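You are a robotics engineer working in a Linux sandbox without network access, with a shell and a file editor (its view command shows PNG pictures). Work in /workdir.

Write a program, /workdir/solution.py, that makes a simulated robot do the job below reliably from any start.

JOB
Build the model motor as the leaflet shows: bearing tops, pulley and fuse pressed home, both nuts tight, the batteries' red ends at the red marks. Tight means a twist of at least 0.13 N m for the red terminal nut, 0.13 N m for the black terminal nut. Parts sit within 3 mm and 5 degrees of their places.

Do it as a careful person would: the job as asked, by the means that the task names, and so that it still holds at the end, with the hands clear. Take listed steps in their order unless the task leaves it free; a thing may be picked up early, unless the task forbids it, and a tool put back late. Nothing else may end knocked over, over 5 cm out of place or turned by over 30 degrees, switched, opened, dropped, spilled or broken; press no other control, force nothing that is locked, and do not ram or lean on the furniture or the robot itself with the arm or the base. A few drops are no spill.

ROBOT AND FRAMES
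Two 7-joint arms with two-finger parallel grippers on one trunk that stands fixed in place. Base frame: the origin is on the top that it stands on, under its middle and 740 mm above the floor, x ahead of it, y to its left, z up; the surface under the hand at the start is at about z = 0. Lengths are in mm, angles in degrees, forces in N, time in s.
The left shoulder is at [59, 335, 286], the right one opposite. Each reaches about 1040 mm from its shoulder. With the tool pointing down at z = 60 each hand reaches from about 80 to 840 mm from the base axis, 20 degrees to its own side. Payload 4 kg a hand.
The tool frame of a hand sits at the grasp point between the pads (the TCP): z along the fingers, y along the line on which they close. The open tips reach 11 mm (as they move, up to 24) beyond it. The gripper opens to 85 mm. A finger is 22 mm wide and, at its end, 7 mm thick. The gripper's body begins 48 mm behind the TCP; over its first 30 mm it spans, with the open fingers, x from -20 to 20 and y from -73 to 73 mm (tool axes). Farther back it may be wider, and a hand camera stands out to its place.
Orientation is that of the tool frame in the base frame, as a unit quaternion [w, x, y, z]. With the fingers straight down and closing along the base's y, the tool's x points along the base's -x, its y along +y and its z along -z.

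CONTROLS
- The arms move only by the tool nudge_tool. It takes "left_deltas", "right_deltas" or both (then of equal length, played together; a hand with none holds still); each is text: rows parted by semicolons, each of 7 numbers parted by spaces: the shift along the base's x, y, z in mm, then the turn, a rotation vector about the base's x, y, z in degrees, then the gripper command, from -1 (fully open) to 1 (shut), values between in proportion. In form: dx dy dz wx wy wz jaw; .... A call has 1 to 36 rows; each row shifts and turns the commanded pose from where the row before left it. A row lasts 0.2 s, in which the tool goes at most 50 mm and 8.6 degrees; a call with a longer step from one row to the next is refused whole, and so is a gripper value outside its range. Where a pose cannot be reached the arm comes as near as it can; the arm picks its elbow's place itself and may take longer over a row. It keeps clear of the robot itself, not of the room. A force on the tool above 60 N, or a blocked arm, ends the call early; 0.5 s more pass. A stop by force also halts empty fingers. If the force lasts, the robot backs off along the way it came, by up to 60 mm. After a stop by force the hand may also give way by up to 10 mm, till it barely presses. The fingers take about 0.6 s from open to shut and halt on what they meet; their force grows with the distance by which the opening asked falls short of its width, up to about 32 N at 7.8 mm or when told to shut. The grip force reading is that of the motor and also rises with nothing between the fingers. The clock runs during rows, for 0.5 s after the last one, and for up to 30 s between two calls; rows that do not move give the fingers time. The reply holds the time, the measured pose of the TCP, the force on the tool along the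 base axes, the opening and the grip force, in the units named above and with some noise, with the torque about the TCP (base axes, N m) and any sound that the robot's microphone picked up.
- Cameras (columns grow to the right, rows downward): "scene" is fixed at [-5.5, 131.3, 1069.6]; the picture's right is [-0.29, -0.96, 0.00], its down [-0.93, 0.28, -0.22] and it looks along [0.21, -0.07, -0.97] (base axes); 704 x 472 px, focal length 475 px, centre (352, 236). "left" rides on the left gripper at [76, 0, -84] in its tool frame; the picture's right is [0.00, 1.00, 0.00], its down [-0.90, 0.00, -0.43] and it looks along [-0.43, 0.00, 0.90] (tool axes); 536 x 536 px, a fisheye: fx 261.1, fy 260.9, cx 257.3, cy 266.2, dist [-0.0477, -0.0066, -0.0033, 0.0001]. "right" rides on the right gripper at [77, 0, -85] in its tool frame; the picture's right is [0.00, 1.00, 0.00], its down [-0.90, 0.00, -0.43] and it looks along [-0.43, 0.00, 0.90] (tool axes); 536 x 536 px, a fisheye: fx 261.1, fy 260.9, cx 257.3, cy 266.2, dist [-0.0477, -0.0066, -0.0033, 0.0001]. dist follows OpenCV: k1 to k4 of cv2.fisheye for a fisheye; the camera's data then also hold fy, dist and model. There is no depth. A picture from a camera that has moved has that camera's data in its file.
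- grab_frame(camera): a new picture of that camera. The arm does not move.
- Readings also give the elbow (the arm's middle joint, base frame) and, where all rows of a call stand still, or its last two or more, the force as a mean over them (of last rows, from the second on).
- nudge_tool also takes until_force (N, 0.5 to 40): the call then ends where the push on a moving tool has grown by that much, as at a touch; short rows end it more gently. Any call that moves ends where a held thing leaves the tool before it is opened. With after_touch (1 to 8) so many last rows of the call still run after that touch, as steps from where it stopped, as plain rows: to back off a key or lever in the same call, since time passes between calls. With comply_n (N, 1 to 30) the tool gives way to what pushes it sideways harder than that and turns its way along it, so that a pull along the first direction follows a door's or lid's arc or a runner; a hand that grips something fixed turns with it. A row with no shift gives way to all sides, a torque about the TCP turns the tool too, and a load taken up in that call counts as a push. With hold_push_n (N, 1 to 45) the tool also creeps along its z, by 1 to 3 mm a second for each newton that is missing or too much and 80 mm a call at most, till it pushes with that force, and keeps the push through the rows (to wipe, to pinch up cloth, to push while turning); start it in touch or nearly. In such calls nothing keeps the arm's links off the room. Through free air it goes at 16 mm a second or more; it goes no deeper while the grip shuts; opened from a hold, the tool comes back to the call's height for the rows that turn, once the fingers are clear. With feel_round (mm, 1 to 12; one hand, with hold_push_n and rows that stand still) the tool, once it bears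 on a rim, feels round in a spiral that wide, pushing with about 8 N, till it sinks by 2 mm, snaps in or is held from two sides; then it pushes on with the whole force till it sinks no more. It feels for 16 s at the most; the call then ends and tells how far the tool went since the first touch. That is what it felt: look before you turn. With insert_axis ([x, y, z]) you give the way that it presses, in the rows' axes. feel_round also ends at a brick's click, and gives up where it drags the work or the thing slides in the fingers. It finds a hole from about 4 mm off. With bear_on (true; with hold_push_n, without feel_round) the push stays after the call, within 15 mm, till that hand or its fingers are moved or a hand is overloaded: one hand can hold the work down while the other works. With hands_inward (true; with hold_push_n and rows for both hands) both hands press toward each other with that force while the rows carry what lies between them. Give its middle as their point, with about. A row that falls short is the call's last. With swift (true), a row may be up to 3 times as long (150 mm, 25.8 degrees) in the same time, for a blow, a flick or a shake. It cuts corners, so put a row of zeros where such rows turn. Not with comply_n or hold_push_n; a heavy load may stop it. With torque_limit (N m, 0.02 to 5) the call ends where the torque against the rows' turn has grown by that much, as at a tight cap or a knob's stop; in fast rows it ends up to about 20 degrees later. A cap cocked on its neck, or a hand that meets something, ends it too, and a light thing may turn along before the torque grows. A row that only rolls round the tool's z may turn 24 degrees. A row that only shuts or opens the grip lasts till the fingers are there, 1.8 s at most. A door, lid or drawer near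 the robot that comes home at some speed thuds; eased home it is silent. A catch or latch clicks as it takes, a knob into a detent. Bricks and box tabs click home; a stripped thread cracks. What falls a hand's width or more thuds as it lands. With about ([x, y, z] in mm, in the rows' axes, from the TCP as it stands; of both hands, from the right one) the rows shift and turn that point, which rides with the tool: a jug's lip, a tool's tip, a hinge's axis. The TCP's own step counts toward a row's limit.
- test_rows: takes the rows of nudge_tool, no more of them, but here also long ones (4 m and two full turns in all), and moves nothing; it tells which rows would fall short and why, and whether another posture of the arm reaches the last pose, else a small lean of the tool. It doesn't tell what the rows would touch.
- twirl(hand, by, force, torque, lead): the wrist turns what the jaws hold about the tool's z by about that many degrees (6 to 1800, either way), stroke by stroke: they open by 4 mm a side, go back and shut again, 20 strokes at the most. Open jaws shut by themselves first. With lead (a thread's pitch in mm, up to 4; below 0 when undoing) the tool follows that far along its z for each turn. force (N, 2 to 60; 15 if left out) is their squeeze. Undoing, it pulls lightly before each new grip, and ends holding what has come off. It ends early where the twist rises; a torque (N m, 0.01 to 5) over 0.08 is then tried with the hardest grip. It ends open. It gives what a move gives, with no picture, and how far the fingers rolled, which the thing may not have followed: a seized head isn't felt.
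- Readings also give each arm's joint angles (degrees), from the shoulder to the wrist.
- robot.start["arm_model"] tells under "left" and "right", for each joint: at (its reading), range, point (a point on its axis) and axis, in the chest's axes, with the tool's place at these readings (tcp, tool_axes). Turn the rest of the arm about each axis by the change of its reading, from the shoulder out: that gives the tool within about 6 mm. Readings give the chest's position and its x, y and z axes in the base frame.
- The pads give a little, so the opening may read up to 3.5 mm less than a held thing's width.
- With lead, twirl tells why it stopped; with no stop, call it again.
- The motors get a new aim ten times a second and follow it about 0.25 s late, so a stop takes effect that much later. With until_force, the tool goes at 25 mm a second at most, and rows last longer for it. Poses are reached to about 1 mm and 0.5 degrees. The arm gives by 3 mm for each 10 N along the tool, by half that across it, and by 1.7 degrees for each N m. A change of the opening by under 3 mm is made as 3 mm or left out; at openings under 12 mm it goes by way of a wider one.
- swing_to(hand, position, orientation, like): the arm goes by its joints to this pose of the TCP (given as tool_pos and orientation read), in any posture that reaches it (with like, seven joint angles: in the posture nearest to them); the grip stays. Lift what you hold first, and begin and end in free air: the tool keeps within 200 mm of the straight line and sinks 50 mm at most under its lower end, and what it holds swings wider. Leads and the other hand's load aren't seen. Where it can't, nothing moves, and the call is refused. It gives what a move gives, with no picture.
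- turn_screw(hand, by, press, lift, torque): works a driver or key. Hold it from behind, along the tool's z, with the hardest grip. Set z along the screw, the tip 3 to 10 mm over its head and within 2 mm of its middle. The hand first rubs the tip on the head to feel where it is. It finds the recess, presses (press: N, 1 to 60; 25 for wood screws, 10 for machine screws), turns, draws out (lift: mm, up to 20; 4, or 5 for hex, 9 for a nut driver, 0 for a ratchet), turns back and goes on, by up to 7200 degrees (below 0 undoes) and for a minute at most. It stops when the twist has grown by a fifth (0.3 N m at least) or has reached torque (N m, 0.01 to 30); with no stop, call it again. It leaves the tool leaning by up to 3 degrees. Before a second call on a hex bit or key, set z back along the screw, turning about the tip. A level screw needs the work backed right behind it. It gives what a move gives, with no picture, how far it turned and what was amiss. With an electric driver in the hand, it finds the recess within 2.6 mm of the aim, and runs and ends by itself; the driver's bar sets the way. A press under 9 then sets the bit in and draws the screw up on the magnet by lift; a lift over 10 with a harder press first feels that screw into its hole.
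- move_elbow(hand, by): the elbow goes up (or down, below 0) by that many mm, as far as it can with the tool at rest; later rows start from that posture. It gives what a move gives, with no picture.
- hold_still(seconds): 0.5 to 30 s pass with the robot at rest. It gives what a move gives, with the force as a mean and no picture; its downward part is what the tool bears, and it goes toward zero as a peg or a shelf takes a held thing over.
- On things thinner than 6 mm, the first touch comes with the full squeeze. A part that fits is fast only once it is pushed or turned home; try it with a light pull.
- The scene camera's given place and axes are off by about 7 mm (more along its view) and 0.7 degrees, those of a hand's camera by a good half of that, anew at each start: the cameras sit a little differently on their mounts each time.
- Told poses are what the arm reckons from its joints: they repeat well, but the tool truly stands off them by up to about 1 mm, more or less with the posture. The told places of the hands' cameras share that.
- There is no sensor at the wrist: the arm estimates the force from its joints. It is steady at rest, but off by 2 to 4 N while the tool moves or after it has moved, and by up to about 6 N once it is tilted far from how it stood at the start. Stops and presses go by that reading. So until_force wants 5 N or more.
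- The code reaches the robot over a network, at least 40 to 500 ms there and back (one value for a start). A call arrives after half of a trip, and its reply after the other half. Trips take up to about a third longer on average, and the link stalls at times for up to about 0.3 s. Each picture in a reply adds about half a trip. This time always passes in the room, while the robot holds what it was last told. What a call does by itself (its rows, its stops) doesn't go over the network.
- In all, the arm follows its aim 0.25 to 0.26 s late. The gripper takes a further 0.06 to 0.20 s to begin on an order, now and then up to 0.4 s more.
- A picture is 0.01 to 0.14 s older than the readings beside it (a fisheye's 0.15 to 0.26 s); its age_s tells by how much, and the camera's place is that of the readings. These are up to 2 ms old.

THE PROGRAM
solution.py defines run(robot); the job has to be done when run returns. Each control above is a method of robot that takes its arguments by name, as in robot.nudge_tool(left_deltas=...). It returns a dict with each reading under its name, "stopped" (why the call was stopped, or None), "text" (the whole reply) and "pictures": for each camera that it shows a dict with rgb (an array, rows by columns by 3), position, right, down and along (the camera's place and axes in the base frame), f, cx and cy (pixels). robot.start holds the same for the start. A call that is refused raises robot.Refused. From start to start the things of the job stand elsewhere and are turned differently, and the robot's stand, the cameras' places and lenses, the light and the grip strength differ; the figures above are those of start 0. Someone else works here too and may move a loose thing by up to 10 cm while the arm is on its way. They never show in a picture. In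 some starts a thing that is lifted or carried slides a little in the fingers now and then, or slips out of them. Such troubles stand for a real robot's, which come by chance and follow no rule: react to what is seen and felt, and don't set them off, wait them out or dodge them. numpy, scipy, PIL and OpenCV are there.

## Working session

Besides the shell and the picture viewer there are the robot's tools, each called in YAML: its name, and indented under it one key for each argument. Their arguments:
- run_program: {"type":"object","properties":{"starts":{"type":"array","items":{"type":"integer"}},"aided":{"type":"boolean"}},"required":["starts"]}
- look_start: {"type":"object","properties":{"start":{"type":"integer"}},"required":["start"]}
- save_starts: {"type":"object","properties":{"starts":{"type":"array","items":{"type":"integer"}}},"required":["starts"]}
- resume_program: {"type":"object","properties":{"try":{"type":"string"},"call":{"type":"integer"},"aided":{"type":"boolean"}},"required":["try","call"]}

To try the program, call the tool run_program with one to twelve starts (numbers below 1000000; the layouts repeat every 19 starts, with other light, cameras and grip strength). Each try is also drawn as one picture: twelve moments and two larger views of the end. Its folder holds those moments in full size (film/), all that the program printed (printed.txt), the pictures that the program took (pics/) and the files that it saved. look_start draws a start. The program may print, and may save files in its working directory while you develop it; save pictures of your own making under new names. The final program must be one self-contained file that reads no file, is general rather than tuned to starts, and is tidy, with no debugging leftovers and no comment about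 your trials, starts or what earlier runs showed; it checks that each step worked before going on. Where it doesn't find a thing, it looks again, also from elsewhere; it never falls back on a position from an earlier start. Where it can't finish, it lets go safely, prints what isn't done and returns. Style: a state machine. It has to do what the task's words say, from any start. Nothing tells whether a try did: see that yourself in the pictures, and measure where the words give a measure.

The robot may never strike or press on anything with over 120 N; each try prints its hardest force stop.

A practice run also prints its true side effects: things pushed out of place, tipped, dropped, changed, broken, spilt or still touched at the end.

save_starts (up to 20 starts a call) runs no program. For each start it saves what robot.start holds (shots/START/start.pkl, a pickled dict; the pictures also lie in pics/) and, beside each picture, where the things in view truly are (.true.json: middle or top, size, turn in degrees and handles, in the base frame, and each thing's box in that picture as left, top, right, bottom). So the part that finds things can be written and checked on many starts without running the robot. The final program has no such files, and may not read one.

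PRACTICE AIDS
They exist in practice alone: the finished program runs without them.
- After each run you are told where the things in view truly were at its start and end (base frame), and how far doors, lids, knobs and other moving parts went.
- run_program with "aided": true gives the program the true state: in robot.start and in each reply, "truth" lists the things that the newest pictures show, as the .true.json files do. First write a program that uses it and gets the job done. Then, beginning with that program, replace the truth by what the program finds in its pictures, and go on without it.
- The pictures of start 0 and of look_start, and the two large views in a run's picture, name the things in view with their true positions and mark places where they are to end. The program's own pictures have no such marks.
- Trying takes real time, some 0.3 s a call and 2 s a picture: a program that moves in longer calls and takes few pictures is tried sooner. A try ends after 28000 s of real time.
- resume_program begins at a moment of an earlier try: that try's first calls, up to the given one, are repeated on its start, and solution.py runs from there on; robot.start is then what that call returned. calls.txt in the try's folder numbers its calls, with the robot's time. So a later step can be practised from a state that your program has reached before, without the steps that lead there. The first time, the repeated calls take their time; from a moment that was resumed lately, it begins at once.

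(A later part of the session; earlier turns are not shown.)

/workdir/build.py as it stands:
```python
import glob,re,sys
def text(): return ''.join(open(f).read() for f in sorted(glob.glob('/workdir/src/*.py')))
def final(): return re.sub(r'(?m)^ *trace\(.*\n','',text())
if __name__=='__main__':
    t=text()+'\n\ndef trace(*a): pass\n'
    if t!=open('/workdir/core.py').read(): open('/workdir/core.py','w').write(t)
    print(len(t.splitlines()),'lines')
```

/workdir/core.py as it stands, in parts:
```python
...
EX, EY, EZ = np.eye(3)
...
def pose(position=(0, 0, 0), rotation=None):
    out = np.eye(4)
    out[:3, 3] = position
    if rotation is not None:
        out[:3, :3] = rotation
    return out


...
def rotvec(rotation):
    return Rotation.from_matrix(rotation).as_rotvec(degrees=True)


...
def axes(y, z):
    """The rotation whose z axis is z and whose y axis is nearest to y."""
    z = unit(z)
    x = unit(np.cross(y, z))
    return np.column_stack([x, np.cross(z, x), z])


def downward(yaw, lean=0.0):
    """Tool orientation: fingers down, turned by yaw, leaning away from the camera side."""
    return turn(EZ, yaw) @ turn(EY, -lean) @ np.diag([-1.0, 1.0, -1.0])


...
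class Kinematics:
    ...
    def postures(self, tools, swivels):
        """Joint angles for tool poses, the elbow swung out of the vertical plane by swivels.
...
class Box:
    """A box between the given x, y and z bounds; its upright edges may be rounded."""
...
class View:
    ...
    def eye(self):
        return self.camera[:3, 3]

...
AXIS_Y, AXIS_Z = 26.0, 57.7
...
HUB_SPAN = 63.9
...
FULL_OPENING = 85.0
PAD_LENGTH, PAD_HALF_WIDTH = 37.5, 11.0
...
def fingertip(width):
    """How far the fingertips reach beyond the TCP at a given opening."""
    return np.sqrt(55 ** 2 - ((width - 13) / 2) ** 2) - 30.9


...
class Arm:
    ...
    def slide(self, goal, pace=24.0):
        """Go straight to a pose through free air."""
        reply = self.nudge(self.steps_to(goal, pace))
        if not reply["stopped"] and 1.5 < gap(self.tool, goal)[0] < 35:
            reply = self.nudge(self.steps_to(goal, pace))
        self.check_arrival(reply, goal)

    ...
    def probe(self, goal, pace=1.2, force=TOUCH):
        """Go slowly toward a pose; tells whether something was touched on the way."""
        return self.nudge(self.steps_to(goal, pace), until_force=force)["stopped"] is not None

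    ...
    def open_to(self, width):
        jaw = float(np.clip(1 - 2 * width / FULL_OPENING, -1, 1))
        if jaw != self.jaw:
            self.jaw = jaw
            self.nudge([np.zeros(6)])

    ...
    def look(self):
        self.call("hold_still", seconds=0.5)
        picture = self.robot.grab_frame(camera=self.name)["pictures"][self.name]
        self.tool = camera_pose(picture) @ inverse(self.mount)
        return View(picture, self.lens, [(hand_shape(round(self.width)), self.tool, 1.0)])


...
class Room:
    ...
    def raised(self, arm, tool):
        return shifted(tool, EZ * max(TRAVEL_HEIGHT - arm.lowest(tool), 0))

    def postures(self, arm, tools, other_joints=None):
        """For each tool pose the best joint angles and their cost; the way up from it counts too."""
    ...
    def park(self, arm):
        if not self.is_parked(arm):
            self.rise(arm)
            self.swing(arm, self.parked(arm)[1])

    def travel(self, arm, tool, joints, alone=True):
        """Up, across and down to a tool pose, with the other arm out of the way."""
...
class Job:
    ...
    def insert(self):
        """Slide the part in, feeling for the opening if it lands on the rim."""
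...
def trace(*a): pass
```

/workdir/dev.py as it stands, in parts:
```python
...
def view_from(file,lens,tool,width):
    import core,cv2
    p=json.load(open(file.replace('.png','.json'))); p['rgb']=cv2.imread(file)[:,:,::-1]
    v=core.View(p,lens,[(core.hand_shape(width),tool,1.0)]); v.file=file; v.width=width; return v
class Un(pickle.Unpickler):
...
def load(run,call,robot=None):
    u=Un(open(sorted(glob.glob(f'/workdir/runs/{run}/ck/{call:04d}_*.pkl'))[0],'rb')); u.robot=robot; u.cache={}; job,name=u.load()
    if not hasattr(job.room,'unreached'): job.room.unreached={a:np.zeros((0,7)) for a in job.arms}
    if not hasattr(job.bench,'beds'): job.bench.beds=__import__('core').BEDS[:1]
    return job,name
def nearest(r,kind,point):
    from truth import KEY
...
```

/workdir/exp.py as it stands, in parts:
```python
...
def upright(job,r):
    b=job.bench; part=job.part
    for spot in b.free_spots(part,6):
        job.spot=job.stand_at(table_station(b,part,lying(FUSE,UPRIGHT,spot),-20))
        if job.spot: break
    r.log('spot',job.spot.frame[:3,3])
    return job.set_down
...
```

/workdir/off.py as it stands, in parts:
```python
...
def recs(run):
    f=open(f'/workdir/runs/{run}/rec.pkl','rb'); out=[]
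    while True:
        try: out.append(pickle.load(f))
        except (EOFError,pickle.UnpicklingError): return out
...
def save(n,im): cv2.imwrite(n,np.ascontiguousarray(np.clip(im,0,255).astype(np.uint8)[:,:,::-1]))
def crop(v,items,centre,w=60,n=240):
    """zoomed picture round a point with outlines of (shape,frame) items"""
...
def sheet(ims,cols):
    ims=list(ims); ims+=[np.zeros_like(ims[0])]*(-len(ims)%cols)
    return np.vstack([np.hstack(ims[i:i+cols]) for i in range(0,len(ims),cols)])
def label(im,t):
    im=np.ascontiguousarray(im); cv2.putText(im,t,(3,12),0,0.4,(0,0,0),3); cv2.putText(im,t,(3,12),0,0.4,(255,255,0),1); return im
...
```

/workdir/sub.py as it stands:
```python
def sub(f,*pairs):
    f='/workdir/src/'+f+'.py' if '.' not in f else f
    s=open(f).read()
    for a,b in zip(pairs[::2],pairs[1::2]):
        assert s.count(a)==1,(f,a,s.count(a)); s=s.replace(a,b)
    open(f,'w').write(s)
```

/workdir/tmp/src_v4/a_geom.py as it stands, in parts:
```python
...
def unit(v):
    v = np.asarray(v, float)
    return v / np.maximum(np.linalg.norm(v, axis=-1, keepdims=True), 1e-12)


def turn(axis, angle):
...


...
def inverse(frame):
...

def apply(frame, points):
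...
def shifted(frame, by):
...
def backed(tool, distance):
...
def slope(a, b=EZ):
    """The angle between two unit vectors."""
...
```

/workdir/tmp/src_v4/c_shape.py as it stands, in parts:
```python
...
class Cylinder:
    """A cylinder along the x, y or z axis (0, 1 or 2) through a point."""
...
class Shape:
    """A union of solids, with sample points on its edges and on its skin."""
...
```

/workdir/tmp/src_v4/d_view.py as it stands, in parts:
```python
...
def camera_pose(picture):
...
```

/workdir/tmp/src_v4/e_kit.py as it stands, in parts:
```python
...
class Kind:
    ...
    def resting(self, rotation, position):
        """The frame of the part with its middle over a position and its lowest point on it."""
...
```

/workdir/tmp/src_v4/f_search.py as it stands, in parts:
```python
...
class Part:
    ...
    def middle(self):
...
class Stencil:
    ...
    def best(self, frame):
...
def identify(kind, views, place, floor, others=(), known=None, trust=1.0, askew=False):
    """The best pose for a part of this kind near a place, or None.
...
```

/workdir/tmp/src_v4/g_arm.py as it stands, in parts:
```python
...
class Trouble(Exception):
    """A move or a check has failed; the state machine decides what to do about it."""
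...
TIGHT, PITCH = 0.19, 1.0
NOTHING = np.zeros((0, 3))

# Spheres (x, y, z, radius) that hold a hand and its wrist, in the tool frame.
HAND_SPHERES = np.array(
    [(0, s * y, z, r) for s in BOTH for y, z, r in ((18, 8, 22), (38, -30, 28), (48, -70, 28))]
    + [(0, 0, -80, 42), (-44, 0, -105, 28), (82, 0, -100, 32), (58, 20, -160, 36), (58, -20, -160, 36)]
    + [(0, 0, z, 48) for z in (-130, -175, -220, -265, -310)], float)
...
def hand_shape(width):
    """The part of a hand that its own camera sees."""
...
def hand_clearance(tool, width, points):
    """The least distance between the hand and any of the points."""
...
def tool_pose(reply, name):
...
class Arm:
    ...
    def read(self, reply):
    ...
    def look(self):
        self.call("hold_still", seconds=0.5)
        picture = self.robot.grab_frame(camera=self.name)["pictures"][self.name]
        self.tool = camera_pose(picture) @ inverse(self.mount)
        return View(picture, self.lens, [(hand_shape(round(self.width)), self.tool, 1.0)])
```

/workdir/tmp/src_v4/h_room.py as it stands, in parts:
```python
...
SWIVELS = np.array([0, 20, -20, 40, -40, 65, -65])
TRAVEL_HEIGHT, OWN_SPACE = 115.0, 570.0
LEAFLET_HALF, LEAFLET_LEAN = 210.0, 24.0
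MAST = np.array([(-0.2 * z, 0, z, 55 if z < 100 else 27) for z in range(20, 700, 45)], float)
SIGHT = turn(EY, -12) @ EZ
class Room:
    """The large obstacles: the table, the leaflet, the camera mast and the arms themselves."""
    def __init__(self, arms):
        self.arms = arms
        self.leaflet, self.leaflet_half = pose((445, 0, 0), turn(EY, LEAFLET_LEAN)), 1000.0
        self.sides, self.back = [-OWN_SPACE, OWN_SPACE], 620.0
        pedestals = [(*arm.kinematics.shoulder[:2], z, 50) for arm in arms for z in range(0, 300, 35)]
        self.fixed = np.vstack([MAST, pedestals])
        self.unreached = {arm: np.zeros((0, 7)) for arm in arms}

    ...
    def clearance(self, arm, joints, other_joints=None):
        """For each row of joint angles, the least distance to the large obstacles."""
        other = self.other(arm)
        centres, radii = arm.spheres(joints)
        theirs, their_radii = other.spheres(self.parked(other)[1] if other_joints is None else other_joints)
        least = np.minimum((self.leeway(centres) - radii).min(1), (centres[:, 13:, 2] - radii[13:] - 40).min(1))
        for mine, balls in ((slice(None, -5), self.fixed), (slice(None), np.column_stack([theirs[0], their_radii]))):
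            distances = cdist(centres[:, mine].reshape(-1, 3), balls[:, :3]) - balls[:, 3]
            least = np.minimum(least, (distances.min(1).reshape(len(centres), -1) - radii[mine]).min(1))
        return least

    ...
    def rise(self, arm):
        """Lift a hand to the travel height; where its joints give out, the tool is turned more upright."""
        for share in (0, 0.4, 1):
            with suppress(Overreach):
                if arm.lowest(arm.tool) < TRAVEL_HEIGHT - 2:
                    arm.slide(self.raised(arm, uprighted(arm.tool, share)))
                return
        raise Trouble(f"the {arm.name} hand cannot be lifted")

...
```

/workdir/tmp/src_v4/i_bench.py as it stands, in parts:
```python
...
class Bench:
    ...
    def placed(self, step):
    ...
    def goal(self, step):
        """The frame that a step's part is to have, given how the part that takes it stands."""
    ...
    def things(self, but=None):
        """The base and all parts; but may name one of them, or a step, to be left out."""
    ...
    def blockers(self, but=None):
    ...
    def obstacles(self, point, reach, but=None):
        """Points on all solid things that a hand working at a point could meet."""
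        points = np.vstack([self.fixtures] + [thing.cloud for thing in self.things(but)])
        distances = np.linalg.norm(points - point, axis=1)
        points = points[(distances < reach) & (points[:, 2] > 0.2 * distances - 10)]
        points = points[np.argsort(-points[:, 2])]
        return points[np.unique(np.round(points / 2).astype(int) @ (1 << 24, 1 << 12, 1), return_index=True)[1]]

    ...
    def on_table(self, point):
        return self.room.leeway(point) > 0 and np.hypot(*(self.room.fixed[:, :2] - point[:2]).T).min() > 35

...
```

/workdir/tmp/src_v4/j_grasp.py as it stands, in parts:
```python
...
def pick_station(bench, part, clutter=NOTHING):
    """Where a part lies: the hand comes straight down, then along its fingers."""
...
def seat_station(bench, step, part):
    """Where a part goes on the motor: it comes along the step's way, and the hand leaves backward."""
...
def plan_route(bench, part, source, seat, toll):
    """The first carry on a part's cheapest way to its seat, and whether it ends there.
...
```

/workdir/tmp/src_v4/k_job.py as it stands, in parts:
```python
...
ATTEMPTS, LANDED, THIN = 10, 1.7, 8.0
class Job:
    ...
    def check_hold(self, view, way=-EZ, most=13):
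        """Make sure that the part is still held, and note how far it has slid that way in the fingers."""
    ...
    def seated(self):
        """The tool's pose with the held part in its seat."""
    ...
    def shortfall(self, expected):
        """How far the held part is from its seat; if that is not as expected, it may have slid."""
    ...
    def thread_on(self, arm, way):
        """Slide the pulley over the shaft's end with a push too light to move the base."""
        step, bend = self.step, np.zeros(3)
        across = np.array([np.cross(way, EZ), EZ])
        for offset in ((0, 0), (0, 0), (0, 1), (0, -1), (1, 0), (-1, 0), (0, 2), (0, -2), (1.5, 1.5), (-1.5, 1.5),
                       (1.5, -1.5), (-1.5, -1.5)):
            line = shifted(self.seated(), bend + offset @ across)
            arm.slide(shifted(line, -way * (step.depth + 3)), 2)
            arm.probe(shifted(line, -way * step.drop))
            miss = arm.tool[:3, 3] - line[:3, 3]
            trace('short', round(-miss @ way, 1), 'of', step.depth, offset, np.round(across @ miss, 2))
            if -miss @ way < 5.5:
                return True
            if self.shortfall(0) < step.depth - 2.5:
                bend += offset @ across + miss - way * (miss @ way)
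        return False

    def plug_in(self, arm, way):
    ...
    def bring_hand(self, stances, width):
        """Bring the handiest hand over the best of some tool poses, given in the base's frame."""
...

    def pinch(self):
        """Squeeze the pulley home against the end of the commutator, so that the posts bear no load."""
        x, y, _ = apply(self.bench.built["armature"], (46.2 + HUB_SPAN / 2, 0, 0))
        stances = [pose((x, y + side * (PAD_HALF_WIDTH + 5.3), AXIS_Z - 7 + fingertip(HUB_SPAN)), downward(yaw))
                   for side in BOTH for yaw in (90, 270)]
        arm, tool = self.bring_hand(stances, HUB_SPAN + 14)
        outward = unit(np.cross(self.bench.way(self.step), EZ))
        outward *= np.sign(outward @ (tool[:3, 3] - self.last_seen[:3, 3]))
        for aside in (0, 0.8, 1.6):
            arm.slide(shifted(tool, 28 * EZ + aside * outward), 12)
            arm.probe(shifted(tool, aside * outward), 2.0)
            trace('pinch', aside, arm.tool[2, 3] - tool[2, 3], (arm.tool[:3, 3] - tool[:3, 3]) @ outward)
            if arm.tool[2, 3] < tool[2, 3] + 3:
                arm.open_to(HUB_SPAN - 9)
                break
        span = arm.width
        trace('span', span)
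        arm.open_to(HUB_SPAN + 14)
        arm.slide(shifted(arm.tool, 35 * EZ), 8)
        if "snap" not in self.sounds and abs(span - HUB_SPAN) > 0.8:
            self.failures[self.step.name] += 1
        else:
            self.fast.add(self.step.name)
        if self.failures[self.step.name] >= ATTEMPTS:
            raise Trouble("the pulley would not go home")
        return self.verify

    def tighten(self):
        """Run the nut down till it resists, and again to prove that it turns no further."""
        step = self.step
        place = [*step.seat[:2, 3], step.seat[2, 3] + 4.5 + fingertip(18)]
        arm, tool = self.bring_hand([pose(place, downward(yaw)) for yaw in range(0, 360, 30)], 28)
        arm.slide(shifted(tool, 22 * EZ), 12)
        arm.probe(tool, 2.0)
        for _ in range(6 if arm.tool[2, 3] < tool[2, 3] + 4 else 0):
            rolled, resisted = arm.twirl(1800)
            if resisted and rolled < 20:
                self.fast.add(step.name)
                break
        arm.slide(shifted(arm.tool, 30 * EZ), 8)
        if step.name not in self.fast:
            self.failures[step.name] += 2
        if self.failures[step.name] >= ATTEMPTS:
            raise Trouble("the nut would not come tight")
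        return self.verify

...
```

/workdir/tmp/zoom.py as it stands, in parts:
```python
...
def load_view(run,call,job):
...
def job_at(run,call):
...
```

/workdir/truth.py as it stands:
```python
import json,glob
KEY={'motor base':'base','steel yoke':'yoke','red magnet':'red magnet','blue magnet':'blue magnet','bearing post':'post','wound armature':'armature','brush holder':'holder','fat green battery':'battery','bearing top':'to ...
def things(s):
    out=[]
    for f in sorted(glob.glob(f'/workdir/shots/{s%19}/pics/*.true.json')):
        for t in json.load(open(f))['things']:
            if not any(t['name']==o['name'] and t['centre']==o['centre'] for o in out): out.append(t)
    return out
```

```bash
cd /workdir && python build.py && cat > solution.py <<'EOF'
import sys; sys.path.insert(0,'/workdir'); import core
from core import *
def rows(arm,poses):
    out=[];cur=arm.tool
    for p in poses:
        out.append(" ".join(f"{v:.2f}" for v in (*(p[:3,3]-cur[:3,3]),*rotvec(p[:3,:3]@cur[:3,:3].T),0.3))); cur=p
    return "; ".join(out)
def run(robot):
    job=Job(robot); L,R=job.arms
    job.room.park(R)
    for name,c,ang,lean in (('mast',(0,0),0,55),('mast',(0,0),60,40),('rped',(59,-335),30,40),('lped',(59,335),-30,40)):
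        d=np.array([np.cos(np.radians(ang)),np.sin(np.radians(ang)),0])
        for flip in (0,):
            z=-d*np.sin(np.radians(lean))-EZ*np.cos(np.radians(lean))
            rot=axes(np.cross(EZ,d),z)
            if rot[2,0]<0: rot=axes(-np.cross(EZ,d),z)
            T=lambda r:pose(np.array([*c,4])+d*r-z*22,rot)
            q,cost=job.room.postures(L,[T(150)])
            print(name,ang,lean,cost,np.round(q))
            if not np.isfinite(cost[0]): continue
            job.room.travel(L,job.room.raised(L,T(150)),q[0])
            r=robot.test_rows(left_deltas=rows(L,[T(150)]+[T(r) for r in (110,100,90,80,70,60,55,50,40)]))
            print(r['text'][:700]); L.look()
EOF
```

```text
2655 lines
```

run_program:
  starts: [1]
  aided: true

```text
start 1: the program ran to its end; ended at 33 s after 15 calls; force stops 0; side effects: none; picture: runs/050_start1/film.png
truly, at the start (base frame, mm): motor base middle [270.0, 41.0, 34.0], turned 167.0 degrees; steel yoke middle [434.0, 219.0, 28.0], turned -90.0 degrees; red magnet middle [305.0, 206.0, 20.0], turned -69.0 degrees; blue magnet middle [389.0, 372.0, 20.0], turned -5.0 degrees; bearing post middle [478.0, 273.0, 31.0], turned 84.0 degrees; bearing post middle [392.0, -223.0, 31.0], turned -109.0 degrees; wound armature middle [443.0, -232.0, 29.0], turned -97.0 degrees; brush holder middle [283.0, -160.0, 29.0], turned -90.0 degrees; brush holder middle [290.0, -329.0, 29.0], turned -18.0 degrees; fat green battery middle [83.0, 217.0, 13.0], turned 107.0 degrees; fat green battery middle [148.0, 254.0, 13.0], turned -8.0 degrees; bearing top middle [339.0, 263.0, 11.0], turned 150.0 degrees; bearing top middle [394.0, -169.0, 11.0], turned -85.0 degrees; orange pulley middle [389.0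, -318.0, 12.0], turned 75.0 degrees; red terminal nut middle [310.0, -275.0, 12.0], turned -90.0 degrees; black terminal nut middle [239.0, -246.0, 12.0], turned 160.0 degrees
truly, at the end (base frame, mm): motor base middle [270.0, 41.0, 34.0], turned 167.0 degrees; steel yoke middle [434.0, 219.0, 28.0], turned -90.0 degrees; red magnet middle [305.0, 206.0, 20.0], turned -69.0 degrees; bearing post middle [478.0, 273.0, 31.0], turned 84.0 degrees; bearing post middle [392.0, -223.0, 31.0], turned -109.0 degrees; wound armature middle [443.0, -232.0, 29.0], turned -97.0 degrees; brush holder middle [283.0, -160.0, 29.0], turned -90.0 degrees; brush holder middle [290.0, -329.0, 29.0], turned -18.0 degrees; fat green battery middle [83.0, 217.0, 13.0], turned 107.0 degrees; fat green battery middle [148.0, 254.0, 13.0], turned -8.0 degrees; bearing top middle [339.0, 263.0, 11.0], turned 150.0 degrees; bearing top middle [394.0, -169.0, 11.0], turned -85.0 degrees; orange pulley middle [389.0, -318.0, 12.0], turned 75.0 degrees; red terminal nut middle [310.0, -275.0, 12.0], turned -90.0 degrees; black terminal nut middle [239.0, -246.0, 12.0], turned 160.0 degrees; blue parts tray middle [355.0, 290.0, 8.0], turned -90.0 degrees
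mast 0 55 [0.22222222] [[ 29.  65. -22.  95. -18.  65. 149.]]
every row is in reach
mast 60 40 [inf] [[  7.  75.   0. 169.  46. -56.  90.]]
rped 30 40 [0.] [[ 57.  61.  -0.  78. -50.  57. 127.]]
left hand would fall short: row 8, 9, 10 (row 8: the arm would meet the robot's body; short by 4.0 mm and 0.0 degrees; no clear posture reaches the last pose from here; it does with the tool turned by [-12.0, 5.0, 7.0] degrees about the base axes)
lped -30 40 [0.25387852] [[  48.   50.   26.  124.  -20.   52. -155.]]
left hand would fall short: row 8, 9, 10 (row 8: the arm would meet the robot's body; short by 4.0 mm and 0.0 degrees; no clear posture reaches the last pose from here; it does with the tool turned by [-2.0, 13.0, 7.0] degrees about the base axes)
```

```bash
cd /workdir && cat > tmp/mast.py <<'EOF'
from zoom import *
M=Shape([Cylinder(2,(0,45),53,'dark'),Box((-40,74),(-25,25),(88,105),'dark')],3); ims=[]
for d in sorted(glob.glob('/workdir/runs/049_*')+glob.glob('/workdir/runs/046_*'))[:16]:
    run=os.path.basename(d); best=None
    for f in sorted(glob.glob(d+'/v/*.json')):
        p=json.load(open(f)); c=camera_pose(p); l=apply(inverse(c),np.array([30,0,70.]))
        ang=slope(unit(l)); cost=np.linalg.norm(l)*(1+ang/60)+(ang>52)*1e3+(l[1]>0.25*l[2])*300
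        if best is None or cost<best[0]: best=cost,int(os.path.basename(f)[:4])
    job=job_at(run,best[1]); v=load_view(run,best[1],job)
    ims.append(label(crop(v,[(M,np.eye(4))],np.array([10,0,70.]),260,330),f'{run} {best[1]}'))
save('tmp/a.png',sheet(ims,4))
EOF
./py tmp/mast.py
```

```text
(no output)
```

View /workdir/tmp/a.png

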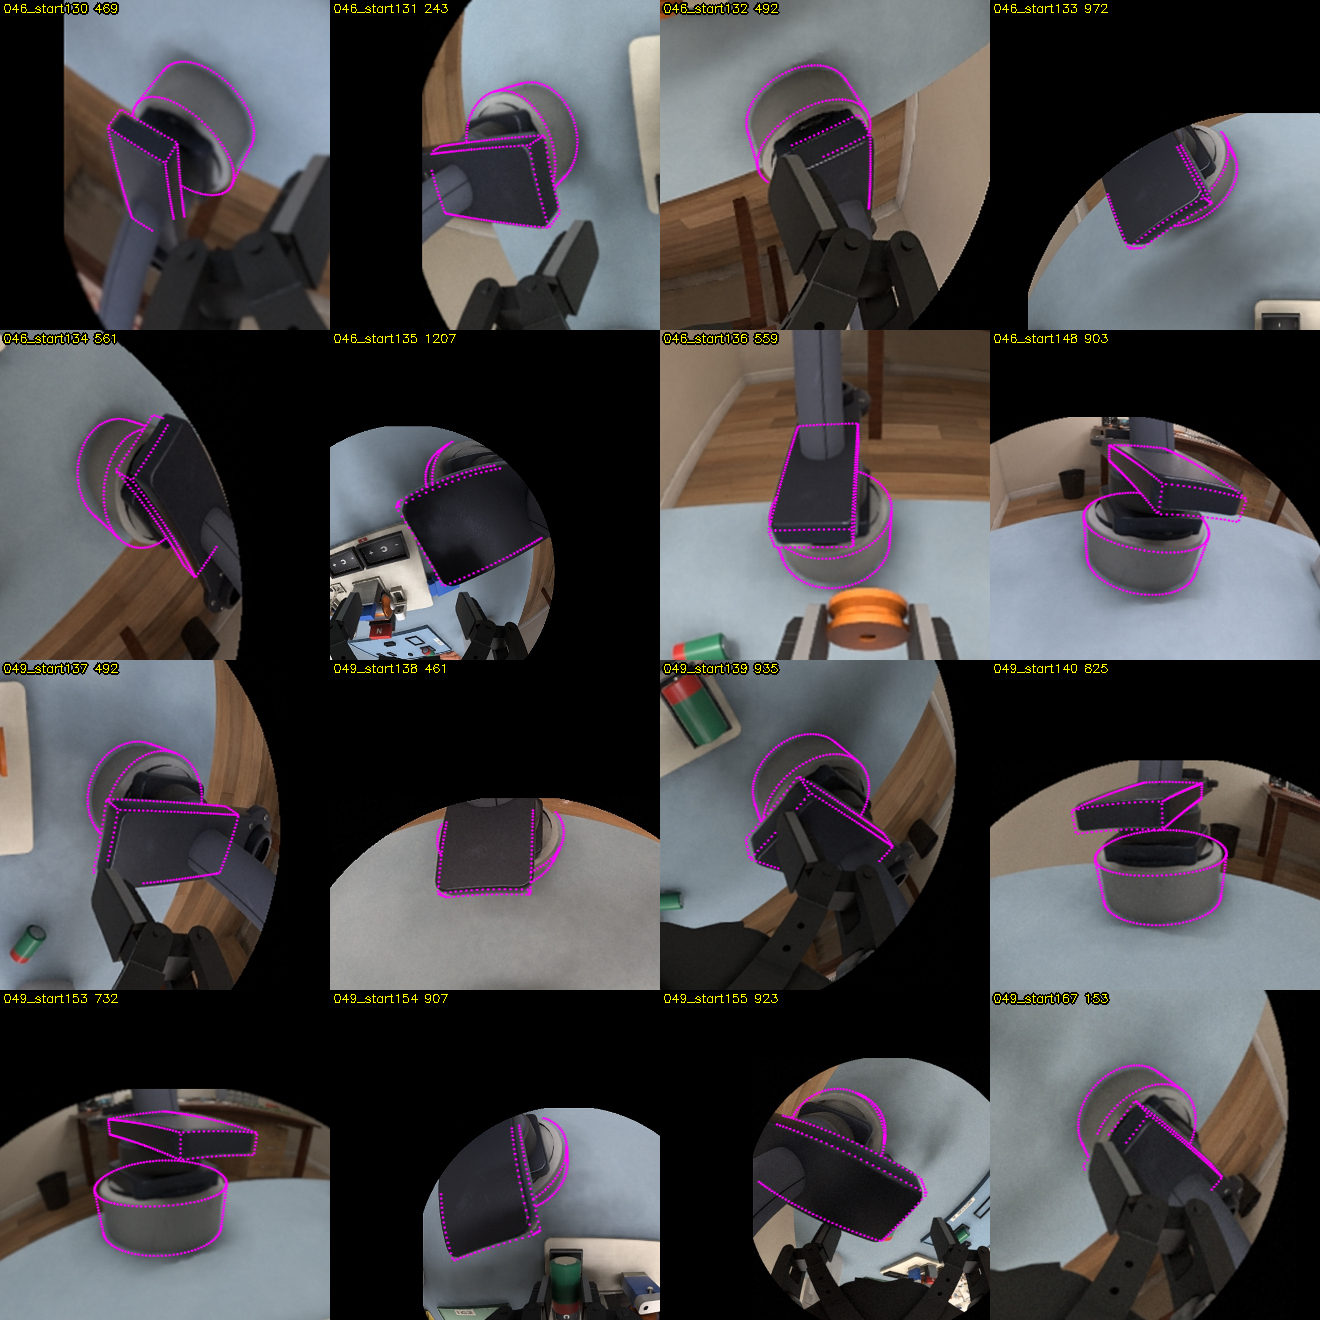

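```bash
cd /workdir && cat > tmp/mast2.py <<'EOF'
from off import *
M=Shape([Cylinder(2,(0,45),53,'dark'),Box((-40,74),(-25,25),(88,105),'dark'),Box((-35,35),(-28,28),(45,88),'dark')],4).cloud
for d in sorted(glob.glob('/workdir/runs/03[68]_*')+glob.glob('/workdir/runs/04[69]_*')):
    best=(1e9,)
    for x in recs(os.path.basename(d)):
        if len(x)>3 and 'left_tool_pos' in x[2]:
            for n in ('left','right'):
                t=tool_pose(x[2],n)
                if np.hypot(*t[:2,3])<260: best=min(best,(round(hand_clearance(t,round(x[2][n+'_gripper_width']),M),1),x[3],n,x[0],list(np.round(t[:3,3]))))
    print(os.path.basename(d),best[:4],np.array(best[4:]))
EOF
./py tmp/mast2.py
```

```text
036_start104 (np.float64(-3.9), 986, 'left', 'nudge_tool') [[235. -29.  61.]]
036_start105 (np.float64(-2.9), 733, 'right', 'nudge_tool') [[236.   2.  60.]]
036_start106 (np.float64(-7.9), 724, 'left', 'nudge_tool') [[112. -58.  78.]]
036_start109 (np.float64(17.1), 538, 'left', 'nudge_tool') [[ 112. -117.   62.]]
036_start110 (np.float64(-12.5), 866, 'right', 'hold_still') [[204. -11.  59.]]
036_start115 (np.float64(29.3), 491, 'left', 'swing_to') [[162.  -6. 145.]]
036_start116 (np.float64(18.2), 892, 'right', 'nudge_tool') [[130.  52. 121.]]
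036_start117 (np.float64(4.2), 893, 'left', 'nudge_tool') [[137. -51.  81.]]
038_start122 (np.float64(-5.0), 536, 'left', 'nudge_tool') [[115. -54.  84.]]
038_start123 (np.float64(-6.3), 922, 'left', 'nudge_tool') [[230. -26.  60.]]
038_start124 (np.float64(-10.5), 721, 'right', 'nudge_tool') [[224.   8.  63.]]
038_start125 (np.float64(-4.3), 1145, 'right', 'nudge_tool') [[144.  21.  50.]]
038_start126 (np.float64(6.7), 598, 'left', 'nudge_tool') [[ 80. -80.  92.]]
038_start127 (np.float64(3.0), 528, 'right', 'nudge_tool') [[143.  68.  56.]]
038_start128 (np.float64(17.9), 992, 'right', 'nudge_tool') [[199. -39.  50.]]
038_start129 (np.float64(-1.7), 900, 'right', 'nudge_tool') [[135.  18.  24.]]
046_start130 (np.float64(11.2), 808, 'right', 'nudge_tool') [[152.  30.  80.]]
046_start131 (np.float64(6.7), 236, 'right', 'nudge_tool') [[155.  32.  63.]]
046_start132 (np.float64(-3.3), 462, 'right', 'nudge_tool') [[148.  70.  65.]]
046_start133 (np.float64(17.2), 977, 'right', 'nudge_tool') [[190.  15.  49.]]
046_start134 (np.float64(64.2), 467, 'left', 'swing_to') [[136. 139. 170.]]
046_start135 (np.float64(-3.6), 1199, 'left', 'nudge_tool') [[118.  -8.  90.]]
046_start136 (np.float64(3.3), 884, 'left', 'nudge_tool') [[152. -18.  50.]]
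046_start148 (np.float64(8.5), 876, 'left', 'nudge_tool') [[128. -60.  27.]]
049_start137 (np.float64(5.1), 276, 'right', 'nudge_tool') [[156. -42.  62.]]
049_start138 (np.float64(10.5), 667, 'left', 'nudge_tool') [[159. -33.  75.]]
049_start139 (np.float64(-3.6), 933, 'right', 'nudge_tool') [[112.  22. 112.]]
049_start140 (np.float64(28.6), 803, 'right', 'nudge_tool') [[159.  53.  24.]]
049_start153 (np.float64(29.8), 711, 'left', 'nudge_tool') [[164. -80.  49.]]
049_start154 (np.float64(18.1), 920, 'right', 'nudge_tool') [[131.  52. 120.]]
049_start155 (np.float64(8.4), 896, 'right', 'hold_still') [[150.  -1.  29.]]
049_start167 (np.float64(10.5), 1236, 'right', 'nudge_tool') [[149.  76.  50.]]
```

```bash
cd /workdir && cat > solution.py <<'EOF'
import sys; sys.path.insert(0,'/workdir'); import core
from core import *
def run(robot):
    job=Job(robot); L,R=job.arms
    job.room.park(R); L.open_to(0)
    T=pose((150,0,170),downward(180))
    q,cost=job.room.postures(L,[T]); job.room.travel(L,T,q[0])
    for x,z in ((62,88),):
        L.slide(pose((x,0,145),downward(180)),10)
        print(x,L.probe(pose((x,0,z+24),downward(180)),1.0),np.round(L.tool[:3,3],1),'tip z',round(L.tool[2,3]-fingertip(0),1))
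        L.slide(pose((x,0,150),downward(180)),10)
EOF
```

```text
(no output)
```

run_program:
  starts: [1]
  aided: true

```text
start 1: the program ran to its end; ended at 31 s after 6 calls; force stops 0; side effects: none; picture: runs/051_start1/film.png
truly, at the start (base frame, mm): motor base middle [270.0, 41.0, 34.0], turned 167.0 degrees; steel yoke middle [434.0, 219.0, 28.0], turned -90.0 degrees; red magnet middle [305.0, 206.0, 20.0], turned -69.0 degrees; blue magnet middle [389.0, 372.0, 20.0], turned -5.0 degrees; bearing post middle [478.0, 273.0, 31.0], turned 84.0 degrees; bearing post middle [392.0, -223.0, 31.0], turned -109.0 degrees; wound armature middle [443.0, -232.0, 29.0], turned -97.0 degrees; brush holder middle [283.0, -160.0, 29.0], turned -90.0 degrees; brush holder middle [290.0, -329.0, 29.0], turned -18.0 degrees; fat green battery middle [83.0, 217.0, 13.0], turned 107.0 degrees; fat green battery middle [148.0, 254.0, 13.0], turned -8.0 degrees; bearing top middle [339.0, 263.0, 11.0], turned 150.0 degrees; bearing top middle [394.0, -169.0, 11.0], turned -85.0 degrees; orange pulley middle [389.0, -318.0, 12.0], turned 75.0 degrees; red terminal nut middle [310.0, -275.0, 12.0], turned -90.0 degrees; black terminal nut middle [239.0, -246.0, 12.0], turned 160.0 degrees
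truly, at the end (base frame, mm): motor base middle [270.0, 41.0, 34.0], turned 167.0 degrees; steel yoke middle [434.0, 219.0, 28.0], turned -90.0 degrees; red magnet middle [305.0, 206.0, 20.0], turned -69.0 degrees; blue magnet middle [389.0, 372.0, 20.0], turned -5.0 degrees; bearing post middle [478.0, 273.0, 31.0], turned 84.0 degrees; bearing post middle [392.0, -223.0, 31.0], turned -109.0 degrees; wound armature middle [443.0, -232.0, 29.0], turned -97.0 degrees; brush holder middle [283.0, -160.0, 29.0], turned -90.0 degrees; brush holder middle [290.0, -329.0, 29.0], turned -18.0 degrees; fat green battery middle [83.0, 217.0, 13.0], turned 107.0 degrees; fat green battery middle [148.0, 254.0, 13.0], turned -8.0 degrees; bearing top middle [339.0, 263.0, 11.0], turned 150.0 degrees; bearing top middle [394.0, -169.0, 11.0], turned -85.0 degrees; orange pulley middle [389.0, -318.0, 12.0], turned 75.0 degrees; red terminal nut middle [310.0, -275.0, 12.0], turned -90.0 degrees; black terminal nut middle [239.0, -246.0, 12.0], turned 160.0 degrees
62 False [ 61.7   0.5 112. ] tip z 88.3
```

```bash
cd /workdir && cat > tmp/e3.py <<'EOF'
import sys; sys.path.insert(0,'/workdir')
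from sub import sub
sub('g_arm', '''NOTHING = np.zeros((0, 3))
''', '''NOTHING = np.zeros((0, 3))

# The foot of the scene camera's mast, with the plate that juts out over it.
MAST_FOOT = Shape([Cylinder(2, (0, 45), 53, "dark"), Box((-35, 35), (-28, 28), (45, 88), "dark"),
                   Box((-40, 74), (-25, 25), (88, 105), "dark")], 5)
''',
"[(hand_shape(round(self.width)), self.tool, 1.0)])", "[(hand_shape(round(self.width)), self.tool, 1.0), (MAST_FOOT, pose(), 2.0)])")
sub('h_room', "MAST = np.array([(-0.2 * z, 0, z, 55 if z < 100 else 27) for z in range(20, 700, 45)], float)",
"MAST = [(-0.2 * z, 0, z, 27) for z in range(110, 700, 45)]",
'''        pedestals = [(*arm.kinematics.shoulder[:2], z, 50) for arm in arms for z in range(0, 300, 35)]
        self.fixed = np.vstack([MAST, pedestals])
''', '''        shoulders = [arm.kinematics.shoulder for arm in arms]
        self.fixed = np.array(MAST + [(x, y, z, 50) for x, y, _ in shoulders for z in range(105, 300, 35)])
        self.feet = np.vstack([MAST_FOOT.cloud, Shape([Cylinder(2, (0, 105), 57, "white", s) for s in shoulders], 5).cloud])
''')
sub('i_bench', "np.vstack([self.fixtures] + [thing.cloud for thing in self.things(but)])",
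"np.vstack([self.fixtures, self.room.feet] + [thing.cloud for thing in self.things(but)])",
"np.hypot(*(self.room.fixed[:, :2] - point[:2]).T).min() > 35", "np.hypot(*(self.room.fixed[:, :2] - point[:2]).T).min() > 35")
EOF
sed -n 55,70p src/c_shape.py; sed -n 121,165p src/c_shape.py
```

```text
class Cylinder:
    """A cylinder along the x, y or z axis (0, 1 or 2) through a point."""

    def __init__(self, axis, span, radius, colour, through=(0, 0, 0)):
        self.axis, self.radius, self.colour = axis, radius, colour
        self.across = [(axis + 1) % 3, (axis + 2) % 3]
        self.middle = np.array(through, float)
        self.middle[axis] = np.mean(span)
        half = np.full(3, float(radius))
        half[axis] = abs(span[1] - span[0]) / 2
        self.low, self.high = self.middle - half, self.middle + half

    def contains(self, points):
        radial = np.linalg.norm((points - self.middle)[..., self.across], axis=-1)
        along = points[..., self.axis]
        return (radial < self.radius) & (along > self.low[self.axis]) & (along < self.high[self.axis])
class Shape:
    """A union of solids, with sample points on its edges and on its skin."""

    def __init__(self, solids, spacing=2.0):
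        self.solids, self.spacing = solids, spacing
        self.colours = np.array([s.colour for s in solids])
        self.bounds = np.array([[s.low, s.high] for s in solids])
        self.low, self.high = self.bounds[:, 0].min(0), self.bounds[:, 1].max(0)
        self.middle = (self.low + self.high) / 2
        self.radius = float(np.linalg.norm(self.high - self.middle))

    def owner(self, points):
        """Index of the solid that holds each point, or -1."""
        found = np.full(points.shape[:-1], -1)
        for i, solid in enumerate(self.solids):
            found[solid.contains(points)] = i
        return found

    @cached_property
    def edges(self):
        """Points where the union has a crease or changes colour, tangents, and ways out."""
        rows = [s.edges(self.spacing) for s in self.solids]
        index = np.repeat(np.arange(len(rows)), [len(r) for r in rows])
        point, first, second = np.array(sum(rows, [])).transpose(1, 0, 2)
        a, b, c = (self.owner(point + 0.1 * side) for side in (first - second, second - first, first + second))
        convex = (a < 0) & (b < 0) & (c < 0)
        concave = (c >= 0) & ((a < 0) != (b < 0))
        seam = (c < 0) & ((a < 0) != (b < 0)) & (self.colours[np.maximum(a, b)] != self.colours[index])
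        free = (first + second) * (c < 0)[:, None] + (first - second) * ((a < 0) * 1 - (b < 0))[:, None]
        keep = convex | concave | seam
        return point[keep], np.cross(first, second)[keep], unit(free)[keep]

    @cached_property
    def skin(self):
        """Points on the surface, their normals and their colours."""
        rows = [s.skin(1.5 * self.spacing) for s in self.solids]
        point, normal = np.array(sum(rows, [])).transpose(1, 0, 2)
        under = self.owner(point - 0.01 * normal)
        keep = (self.owner(point + 0.01 * normal) < 0) & (under >= 0)
        return point[keep], normal[keep], self.colours[under[keep]]

    @cached_property
    def cloud(self):
        return np.vstack([self.edges[0], self.skin[0]])
```

```bash
cd /workdir && cat >> tmp/e3.py <<'EOF'
sub('h_room', "TRAVEL_HEIGHT, OWN_SPACE = 115.0", "TRAVEL_HEIGHT, OWN_SPACE = 120.0",
'''        self.feet = np.vstack([MAST_FOOT.cloud, Shape([Cylinder(2, (0, 105), 57, "white", s) for s in shoulders], 5).cloud])
''','''        pedestals = Shape([Cylinder(2, (0, 105), 57, "white", shoulder) for shoulder in shoulders], 5)
        self.feet = np.vstack([MAST_FOOT.cloud, pedestals.cloud])
''',
'''        for mine, balls in ((slice(None, -5), self.fixed), (slice(None), np.column_stack([theirs[0], their_radii]))):
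''','''        for mine, balls in ((slice(None, -5), self.fixed), (slice(13, -5), np.array([(25, 0, 75, 55)])),
                            (slice(None), np.column_stack([theirs[0], their_radii]))):
''',
'''        """Lift a hand to the travel height; where its joints give out, the tool is turned more upright."""
''','''        """Lift a hand to the travel height; where its joints give out, the tool is turned more upright."""
        if any(hand_clearance(shifted(arm.tool, z * EZ), round(arm.width), MAST_FOOT.cloud) < 0 for z in (25, 50, 75)):
            arm.slide(backed(arm.tool, 45))
''')
sub('k_job', '''        """Slide the pulley over the shaft's end with a push too light to move the base."""
        step, bend = self.step, np.zeros(3)
        across = np.array([np.cross(way, EZ), EZ])
        for offset in ((0, 0), (0, 0), (0, 1), (0, -1), (1, 0), (-1, 0), (0, 2), (0, -2), (1.5, 1.5), (-1.5, 1.5),
                       (1.5, -1.5), (-1.5, -1.5)):
            line = shifted(self.seated(), bend + offset @ across)
            arm.slide(shifted(line, -way * (step.depth + 3)), 2)
            arm.probe(shifted(line, -way * step.drop))
            miss = arm.tool[:3, 3] - line[:3, 3]
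            trace('short', round(-miss @ way, 1), 'of', step.depth, offset, np.round(across @ miss, 2))
            if -miss @ way < 5.5:
                return True
            if self.shortfall(0) < step.depth - 2.5:
                bend += offset @ across + miss - way * (miss @ way)
        return False
''','''        """Slide the pulley over the shaft's end, feeling for it with pushes too light to move the base."""
        step, across = self.step, np.array([np.cross(way, EZ), EZ])
        for offset in ((0, 0), (0, 0), (0, -1.3), (0, 1.3), (1.3, 0), (-1.3, 0), (0, -2.6), (0, 2.6)):
            line = shifted(self.seated(), offset @ across)
            arm.slide(shifted(line, -way * (step.depth + 3)), 2)
            arm.probe(shifted(line, -way * step.drop))
            trace('short', round((line - arm.tool)[:3, 3] @ way, 1), 'of', step.depth, offset, np.round(across @ (arm.tool - line)[:3, 3], 2))
            if (line - arm.tool)[:3, 3] @ way < 5.5:
                return True
            arm.slide(shifted(line, -way * (step.depth + 3)), 2)
            self.check_hold(arm.look())
        return False
''',
'''        x, y, _ = apply(self.bench.built["armature"], (46.2 + HUB_SPAN / 2, 0, 0))
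''','''        built, way = self.bench.built, self.bench.way(self.step)
        short = np.clip((self.placed_middle_gap()), 0, 11)
        x, y, _ = apply(built["armature"], (46.2 + HUB_SPAN / 2, 0, 0))
''')
EOF
python tmp/e3.py; cat > tmp/e4.py <<'EOF'
import sys,re; sys.path.insert(0,'/workdir')
s=open('/workdir/src/k_job.py').read()
a=s.index('    def pinch(self):'); b=s.index('    def tighten(self):')
s=s[:a]+'''    def pinch(self):
        """Squeeze the pulley home against the end of the commutator, so that the posts bear no load."""
        bench, step, way = self.bench, self.step, self.bench.way(self.step)
        short = np.clip((bench.goal(step) - bench.placed(step).frame)[:3, 3] @ way, 0, step.depth)
        opening = min(HUB_SPAN + short + 13, FULL_OPENING)
        x, y, _ = apply(bench.built["armature"], (46.2 + (HUB_SPAN + short) / 2, 0, 0))
        stances = [pose((x, y + side * (PAD_HALF_WIDTH + 5.3), AXIS_Z - 7 + fingertip(HUB_SPAN)), downward(yaw))
                   for side in BOTH for yaw in (90, 270)]
        arm, tool = self.bring_hand(stances, opening)
        outward = unit(np.cross(way, EZ))
        outward *= np.sign(outward @ (tool[:3, 3] - self.last_seen[:3, 3]))
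        for aside in (0, 0.8, 1.6):
            arm.slide(shifted(tool, 28 * EZ + aside * outward), 12)
            arm.probe(shifted(tool, aside * outward), 2.0)
            trace('pinch', aside, short, arm.tool[2, 3] - tool[2, 3], (arm.tool[:3, 3] - tool[:3, 3]) @ outward)
            if arm.tool[2, 3] < tool[2, 3] + 3:
                arm.slide(shifted(arm.tool, way * short / 2), 2)
                arm.open_to(HUB_SPAN - 9)
                break
        span = arm.width
        trace('span', span)
        arm.open_to(max(HUB_SPAN + 13, span))
        arm.slide(shifted(arm.tool, 35 * EZ), 8)
        if "snap" not in self.sounds and abs(span - HUB_SPAN) > 0.8:
            self.failures[step.name] += 1
        else:
            self.fast.add(step.name)
        if self.failures[step.name] >= ATTEMPTS:
            raise Trouble("the pulley would not go home")
        return self.verify

'''+s[b:]
open('/workdir/src/k_job.py','w').write(s)
EOF
python tmp/e4.py; python build.py; grep -n "def rise" -A12 src/h_room.py
```

```text
2665 lines
174:    def rise(self, arm):
175-        """Lift a hand to the travel height; where its joints give out, the tool is turned more upright."""
176-        if any(hand_clearance(shifted(arm.tool, z * EZ), round(arm.width), MAST_FOOT.cloud) < 0 for z in (25, 50, 75)):
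177-            arm.slide(backed(arm.tool, 45))
178-        for share in (0, 0.4, 1):
179-            with suppress(Overreach):
180-                if arm.lowest(arm.tool) < TRAVEL_HEIGHT - 2:
181-                    arm.slide(self.raised(arm, uprighted(arm.tool, share)))
182-                return
183-        raise Trouble(f"the {arm.name} hand cannot be lifted")
184-
185-    def is_parked(self, arm):
186-        return gap(arm.tool, self.parked(arm)[0])[0] < 10
```

```bash
cd /workdir && python - <<'EOF'
s=open('dev.py').read()
s=s.replace("[(core.hand_shape(width),tool,1.0)])","[(core.hand_shape(width),tool,1.0),(core.MAST_FOOT,np.eye(4),2.0)])")
s=s.replace("    return job,name\n","    if not hasattr(job.room,'feet'): n=__import__('core').Room(job.arms); job.room.feet,job.room.fixed=n.feet,n.fixed\n    return job,name\n")
open('dev.py','w').write(s)
EOF
cat > tmp/replan.py <<'EOF'
from zoom import *
import re
M=MAST_FOOT.cloud
for d in sys.argv[1:]:
    run=os.path.basename(d.rstrip('/')); seen=set(); files=sorted(glob.glob(d+'/ck/*.pkl'))
    for f0,f in zip(files,files[1:]):
        u=dev.Un(open(f,'rb')); u.robot=None; u.cache={}; 
        vf=dev.view_from; dev.view_from=lambda *a:None
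        job,name=u.load(); dev.view_from=vf
        if name!='approach': continue
        p=job.plan; near=min(hand_clearance(backed(s.frame@p.grasp,b),round(p.width),M) for s in (p.pick,p.place) for b in (0,25,45))
        if near>8 or (job.step.name,job.regrasps[job.step.name]) in seen: continue
        seen.add((job.step.name,job.regrasps[job.step.name]))
        n=Room(job.arms); job.room.feet,job.room.fixed=n.feet,n.fixed; b=job.bench; part=job.part; t=time.time()
        q,direct=plan_route(b,part,pick_station(b,part),seat_station(b,job.step,part),0.8+job.regrasps[job.step.name])
        L=lambda p:[round(slope(-(s.frame@p.grasp)[:3,2])) for s in (p.pick,p.place)]
        print(run,job.step.name,'near',round(near),'old',round(p.cost,2),L(p),job.spot is None,'new',q and (round(q.cost,2),L(q)),direct,round(time.time()-t),'s',flush=True)
EOF
python build.py; (python tmp/replan.py runs/036_* runs/049_* > tmp/r1.txt 2>&1 &) ; PYTHONPATH=/workdir:/workdir/tmp timeout 550 python tmp/replan.py runs/038_* runs/046_start13[0-36] ; cat tmp/r1.txt; cat py
```

```text
2665 lines
#!/bin/bash
cd /workdir && python build.py >/dev/null && PYTHONPATH=$PYTHONPATH:/workdir OMP_NUM_THREADS=1 OPENBLAS_NUM_THREADS=1 python "$@"Traceback (most recent call last):
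  File "/workdir/tmp/replan.py", line 1, in <module>
    from zoom import *
  File "/workdir/tmp/zoom.py", line 1, in <module>
    from off import *
  File "/workdir/off.py", line 3, in <module>
    from core import *
  File "/workdir/core.py", line 13, in <module>
    import cv2
ModuleNotFoundError: No module named 'cv2'
```

```bash
cd /workdir && sleep 5; cat tmp/r1.txt | tail -3; pkill -f replan.py; (./py tmp/replan.py runs/036_* runs/049_* > tmp/r1.txt 2>&1 &) ; sleep 3; timeout 550 ./py tmp/replan.py runs/038_* runs/046_start13[0-36] ; cat tmp/r1.txt
```

```text
038_start122 pulley near -1 old 1.19 [1, 0] True new (np.float64(1.19), [1, 0]) True 1 s
038_start122 front battery near 8 old 3.52 [8, 8] True new (np.float64(3.1), [8, 8]) True 5 s
038_start123 fuse near -10 old 4.94 [52, 37] True new (np.float64(5.02), [60, 30]) True 9 s
038_start124 fuse near 0 old 2.39 [0, 0] False new (np.float64(5.32), [30, 60]) False 16 s
038_start124 fuse near -11 old 5.07 [52, 37] True new (np.float64(4.73), [52, 38]) False 13 s
038_start125 rear battery near -3 old 2.18 [0, 0] True new (np.float64(2.66), [8, 8]) True 3 s
038_start127 pulley near 8 old 3.71 [52, 37] False new (np.float64(3.72), [52, 37]) False 21 s
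038_start127 pulley near 4 old 1.18 [7, 7] True new (np.float64(1.3), [7, 7]) True 1 s
038_start129 fuse near -1 old 1.98 [0, 0] False new (np.float64(1.98), [0, 0]) False 46 s
038_start129 fuse near -1 old 1.98 [0, 0] False new (np.float64(2.32), [7, 8]) False 45 s
038_start129 fuse near -1 old 1.98 [0, 0] False new (np.float64(1.98), [0, 0]) False 49 s
038_start129 fuse near -1 old 1.98 [0, 0] False new (np.float64(2.32), [7, 8]) False 50 s
038_start129 fuse near -1 old 1.98 [0, 0] False new (np.float64(1.98), [0, 0]) False 47 s
038_start129 fuse near -1 old 1.98 [0, 0] False new (np.float64(2.33), [7, 8]) False 45 s
038_start129 fuse near -1 old 1.98 [0, 0] False new (np.float64(1.98), [0, 0]) False 47 s
038_start129 fuse near 0 old 1.98 [0, 0] False new (np.float64(2.32), [7, 8]) False 49 s
038_start129 fuse near -1 old 1.98 [0, 0] False new (np.float64(1.98), [0, 0]) False 49 s
046_start131 rear post near 7 old 0.53 [6, 8] True new (np.float64(0.54), [6, 8]) True 1 s
046_start132 pulley near -2 old 3.72 [45, 45] True new (np.float64(4.16), [60, 30]) True 20 s
046_start136 pulley near 5 old 1.14 [0, 0] True new (np.float64(1.14), [0, 0]) True 0 s
046_start136 fuse near 4 old 4.65 [60, 30] False new (np.float64(4.68), [60, 30]) False 11 s
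036_start104 fuse near -2 old 6.32 [0, 0] False new (np.float64(5.43), [53, 38]) False 18 s
036_start104 fuse near -8 old 5.06 [52, 37] True new (np.float64(5.19), [60, 30]) True 8 s
036_start104 fuse near -8 old 4.95 [53, 37] True new (np.float64(5.56), [60, 30]) True 5 s
036_start105 fuse near 2 old 2.33 [0, 0] False new (np.float64(5.36), [30, 60]) False 16 s
036_start105 fuse near -6 old 5.07 [53, 37] True new (np.float64(4.84), [53, 38]) False 12 s
036_start106 yoke near -19 old 4.34 [48, 38] False new (np.float64(4.32), [64, 30]) False 6 s
036_start110 fuse near -12 old 5.36 [60, 30] True new (np.float64(4.54), [60, 30]) False 13 s
049_start137 front post near 6 old 0.42 [0, 0] True new (np.float64(0.42), [0, 0]) True 1 s
```

```bash
cd /workdir && cat > tmp/n155d.py <<'EOF'
from zoom import *
run='049_start155'; job=job_at(run,917); b=job.bench
part=[p for p in b.loose if p.kind is BLACK_NUT][0]; step=STEP['black nut']
vs=[load_view(run,c,job) for c in (923,929,935)]
f=identify(BLACK_NUT,vs,part.middle,FLOOR,b.blockers(part),part.frame); print('refind',f.score,f.middle)
F=part.frame.copy(); m=part.middle.copy()
for xy in ((66,-7),(63,20),(45,45),(0,64),(64+59,-335),(59+45,-335+45),(59+70,335),(59,335-66)):
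    for yaw in (0,70):
        part.frame=BLACK_NUT.resting(turn(EZ,yaw)@F[:3,:3],(*xy,0)); t=time.time()
        q,direct=plan_route(b,part,pick_station(b,part),seat_station(b,step,part),0.8)
        L=lambda p:[round(slope(-(s.frame@p.grasp)[:3,2])) for s in (p.pick,p.place)]
        print(xy,yaw,q and (q.arm.name,round(q.cost,2),L(q)),direct,round(time.time()-t),'s',flush=True)
EOF
timeout 570 ./py tmp/n155d.py
```

```text
refind 0.5482371242160086 [65.42587372 -6.96714519  8.89754114]
(66, -7) 0 ('right', np.float64(3.96), [24, 23]) False 24 s
(66, -7) 70 None False 38 s
(63, 20) 0 None False 37 s
(63, 20) 70 ('right', np.float64(4.14), [24, 23]) False 22 s
(45, 45) 0 None False 36 s
(45, 45) 70 ('right', np.float64(3.45), [24, 23]) False 22 s
(0, 64) 0 None False 36 s
(0, 64) 70 None False 35 s
(123, -335) 0 None False 33 s
(123, -335) 70 None False 33 s
(104, -290) 0 None False 33 s
(104, -290) 70 None False 33 s
(129, 335) 0 None False 33 s
(129, 335) 70 None False 31 s
(59, 269) 0 None False 34 s
(59, 269) 70 None False 36 s
```

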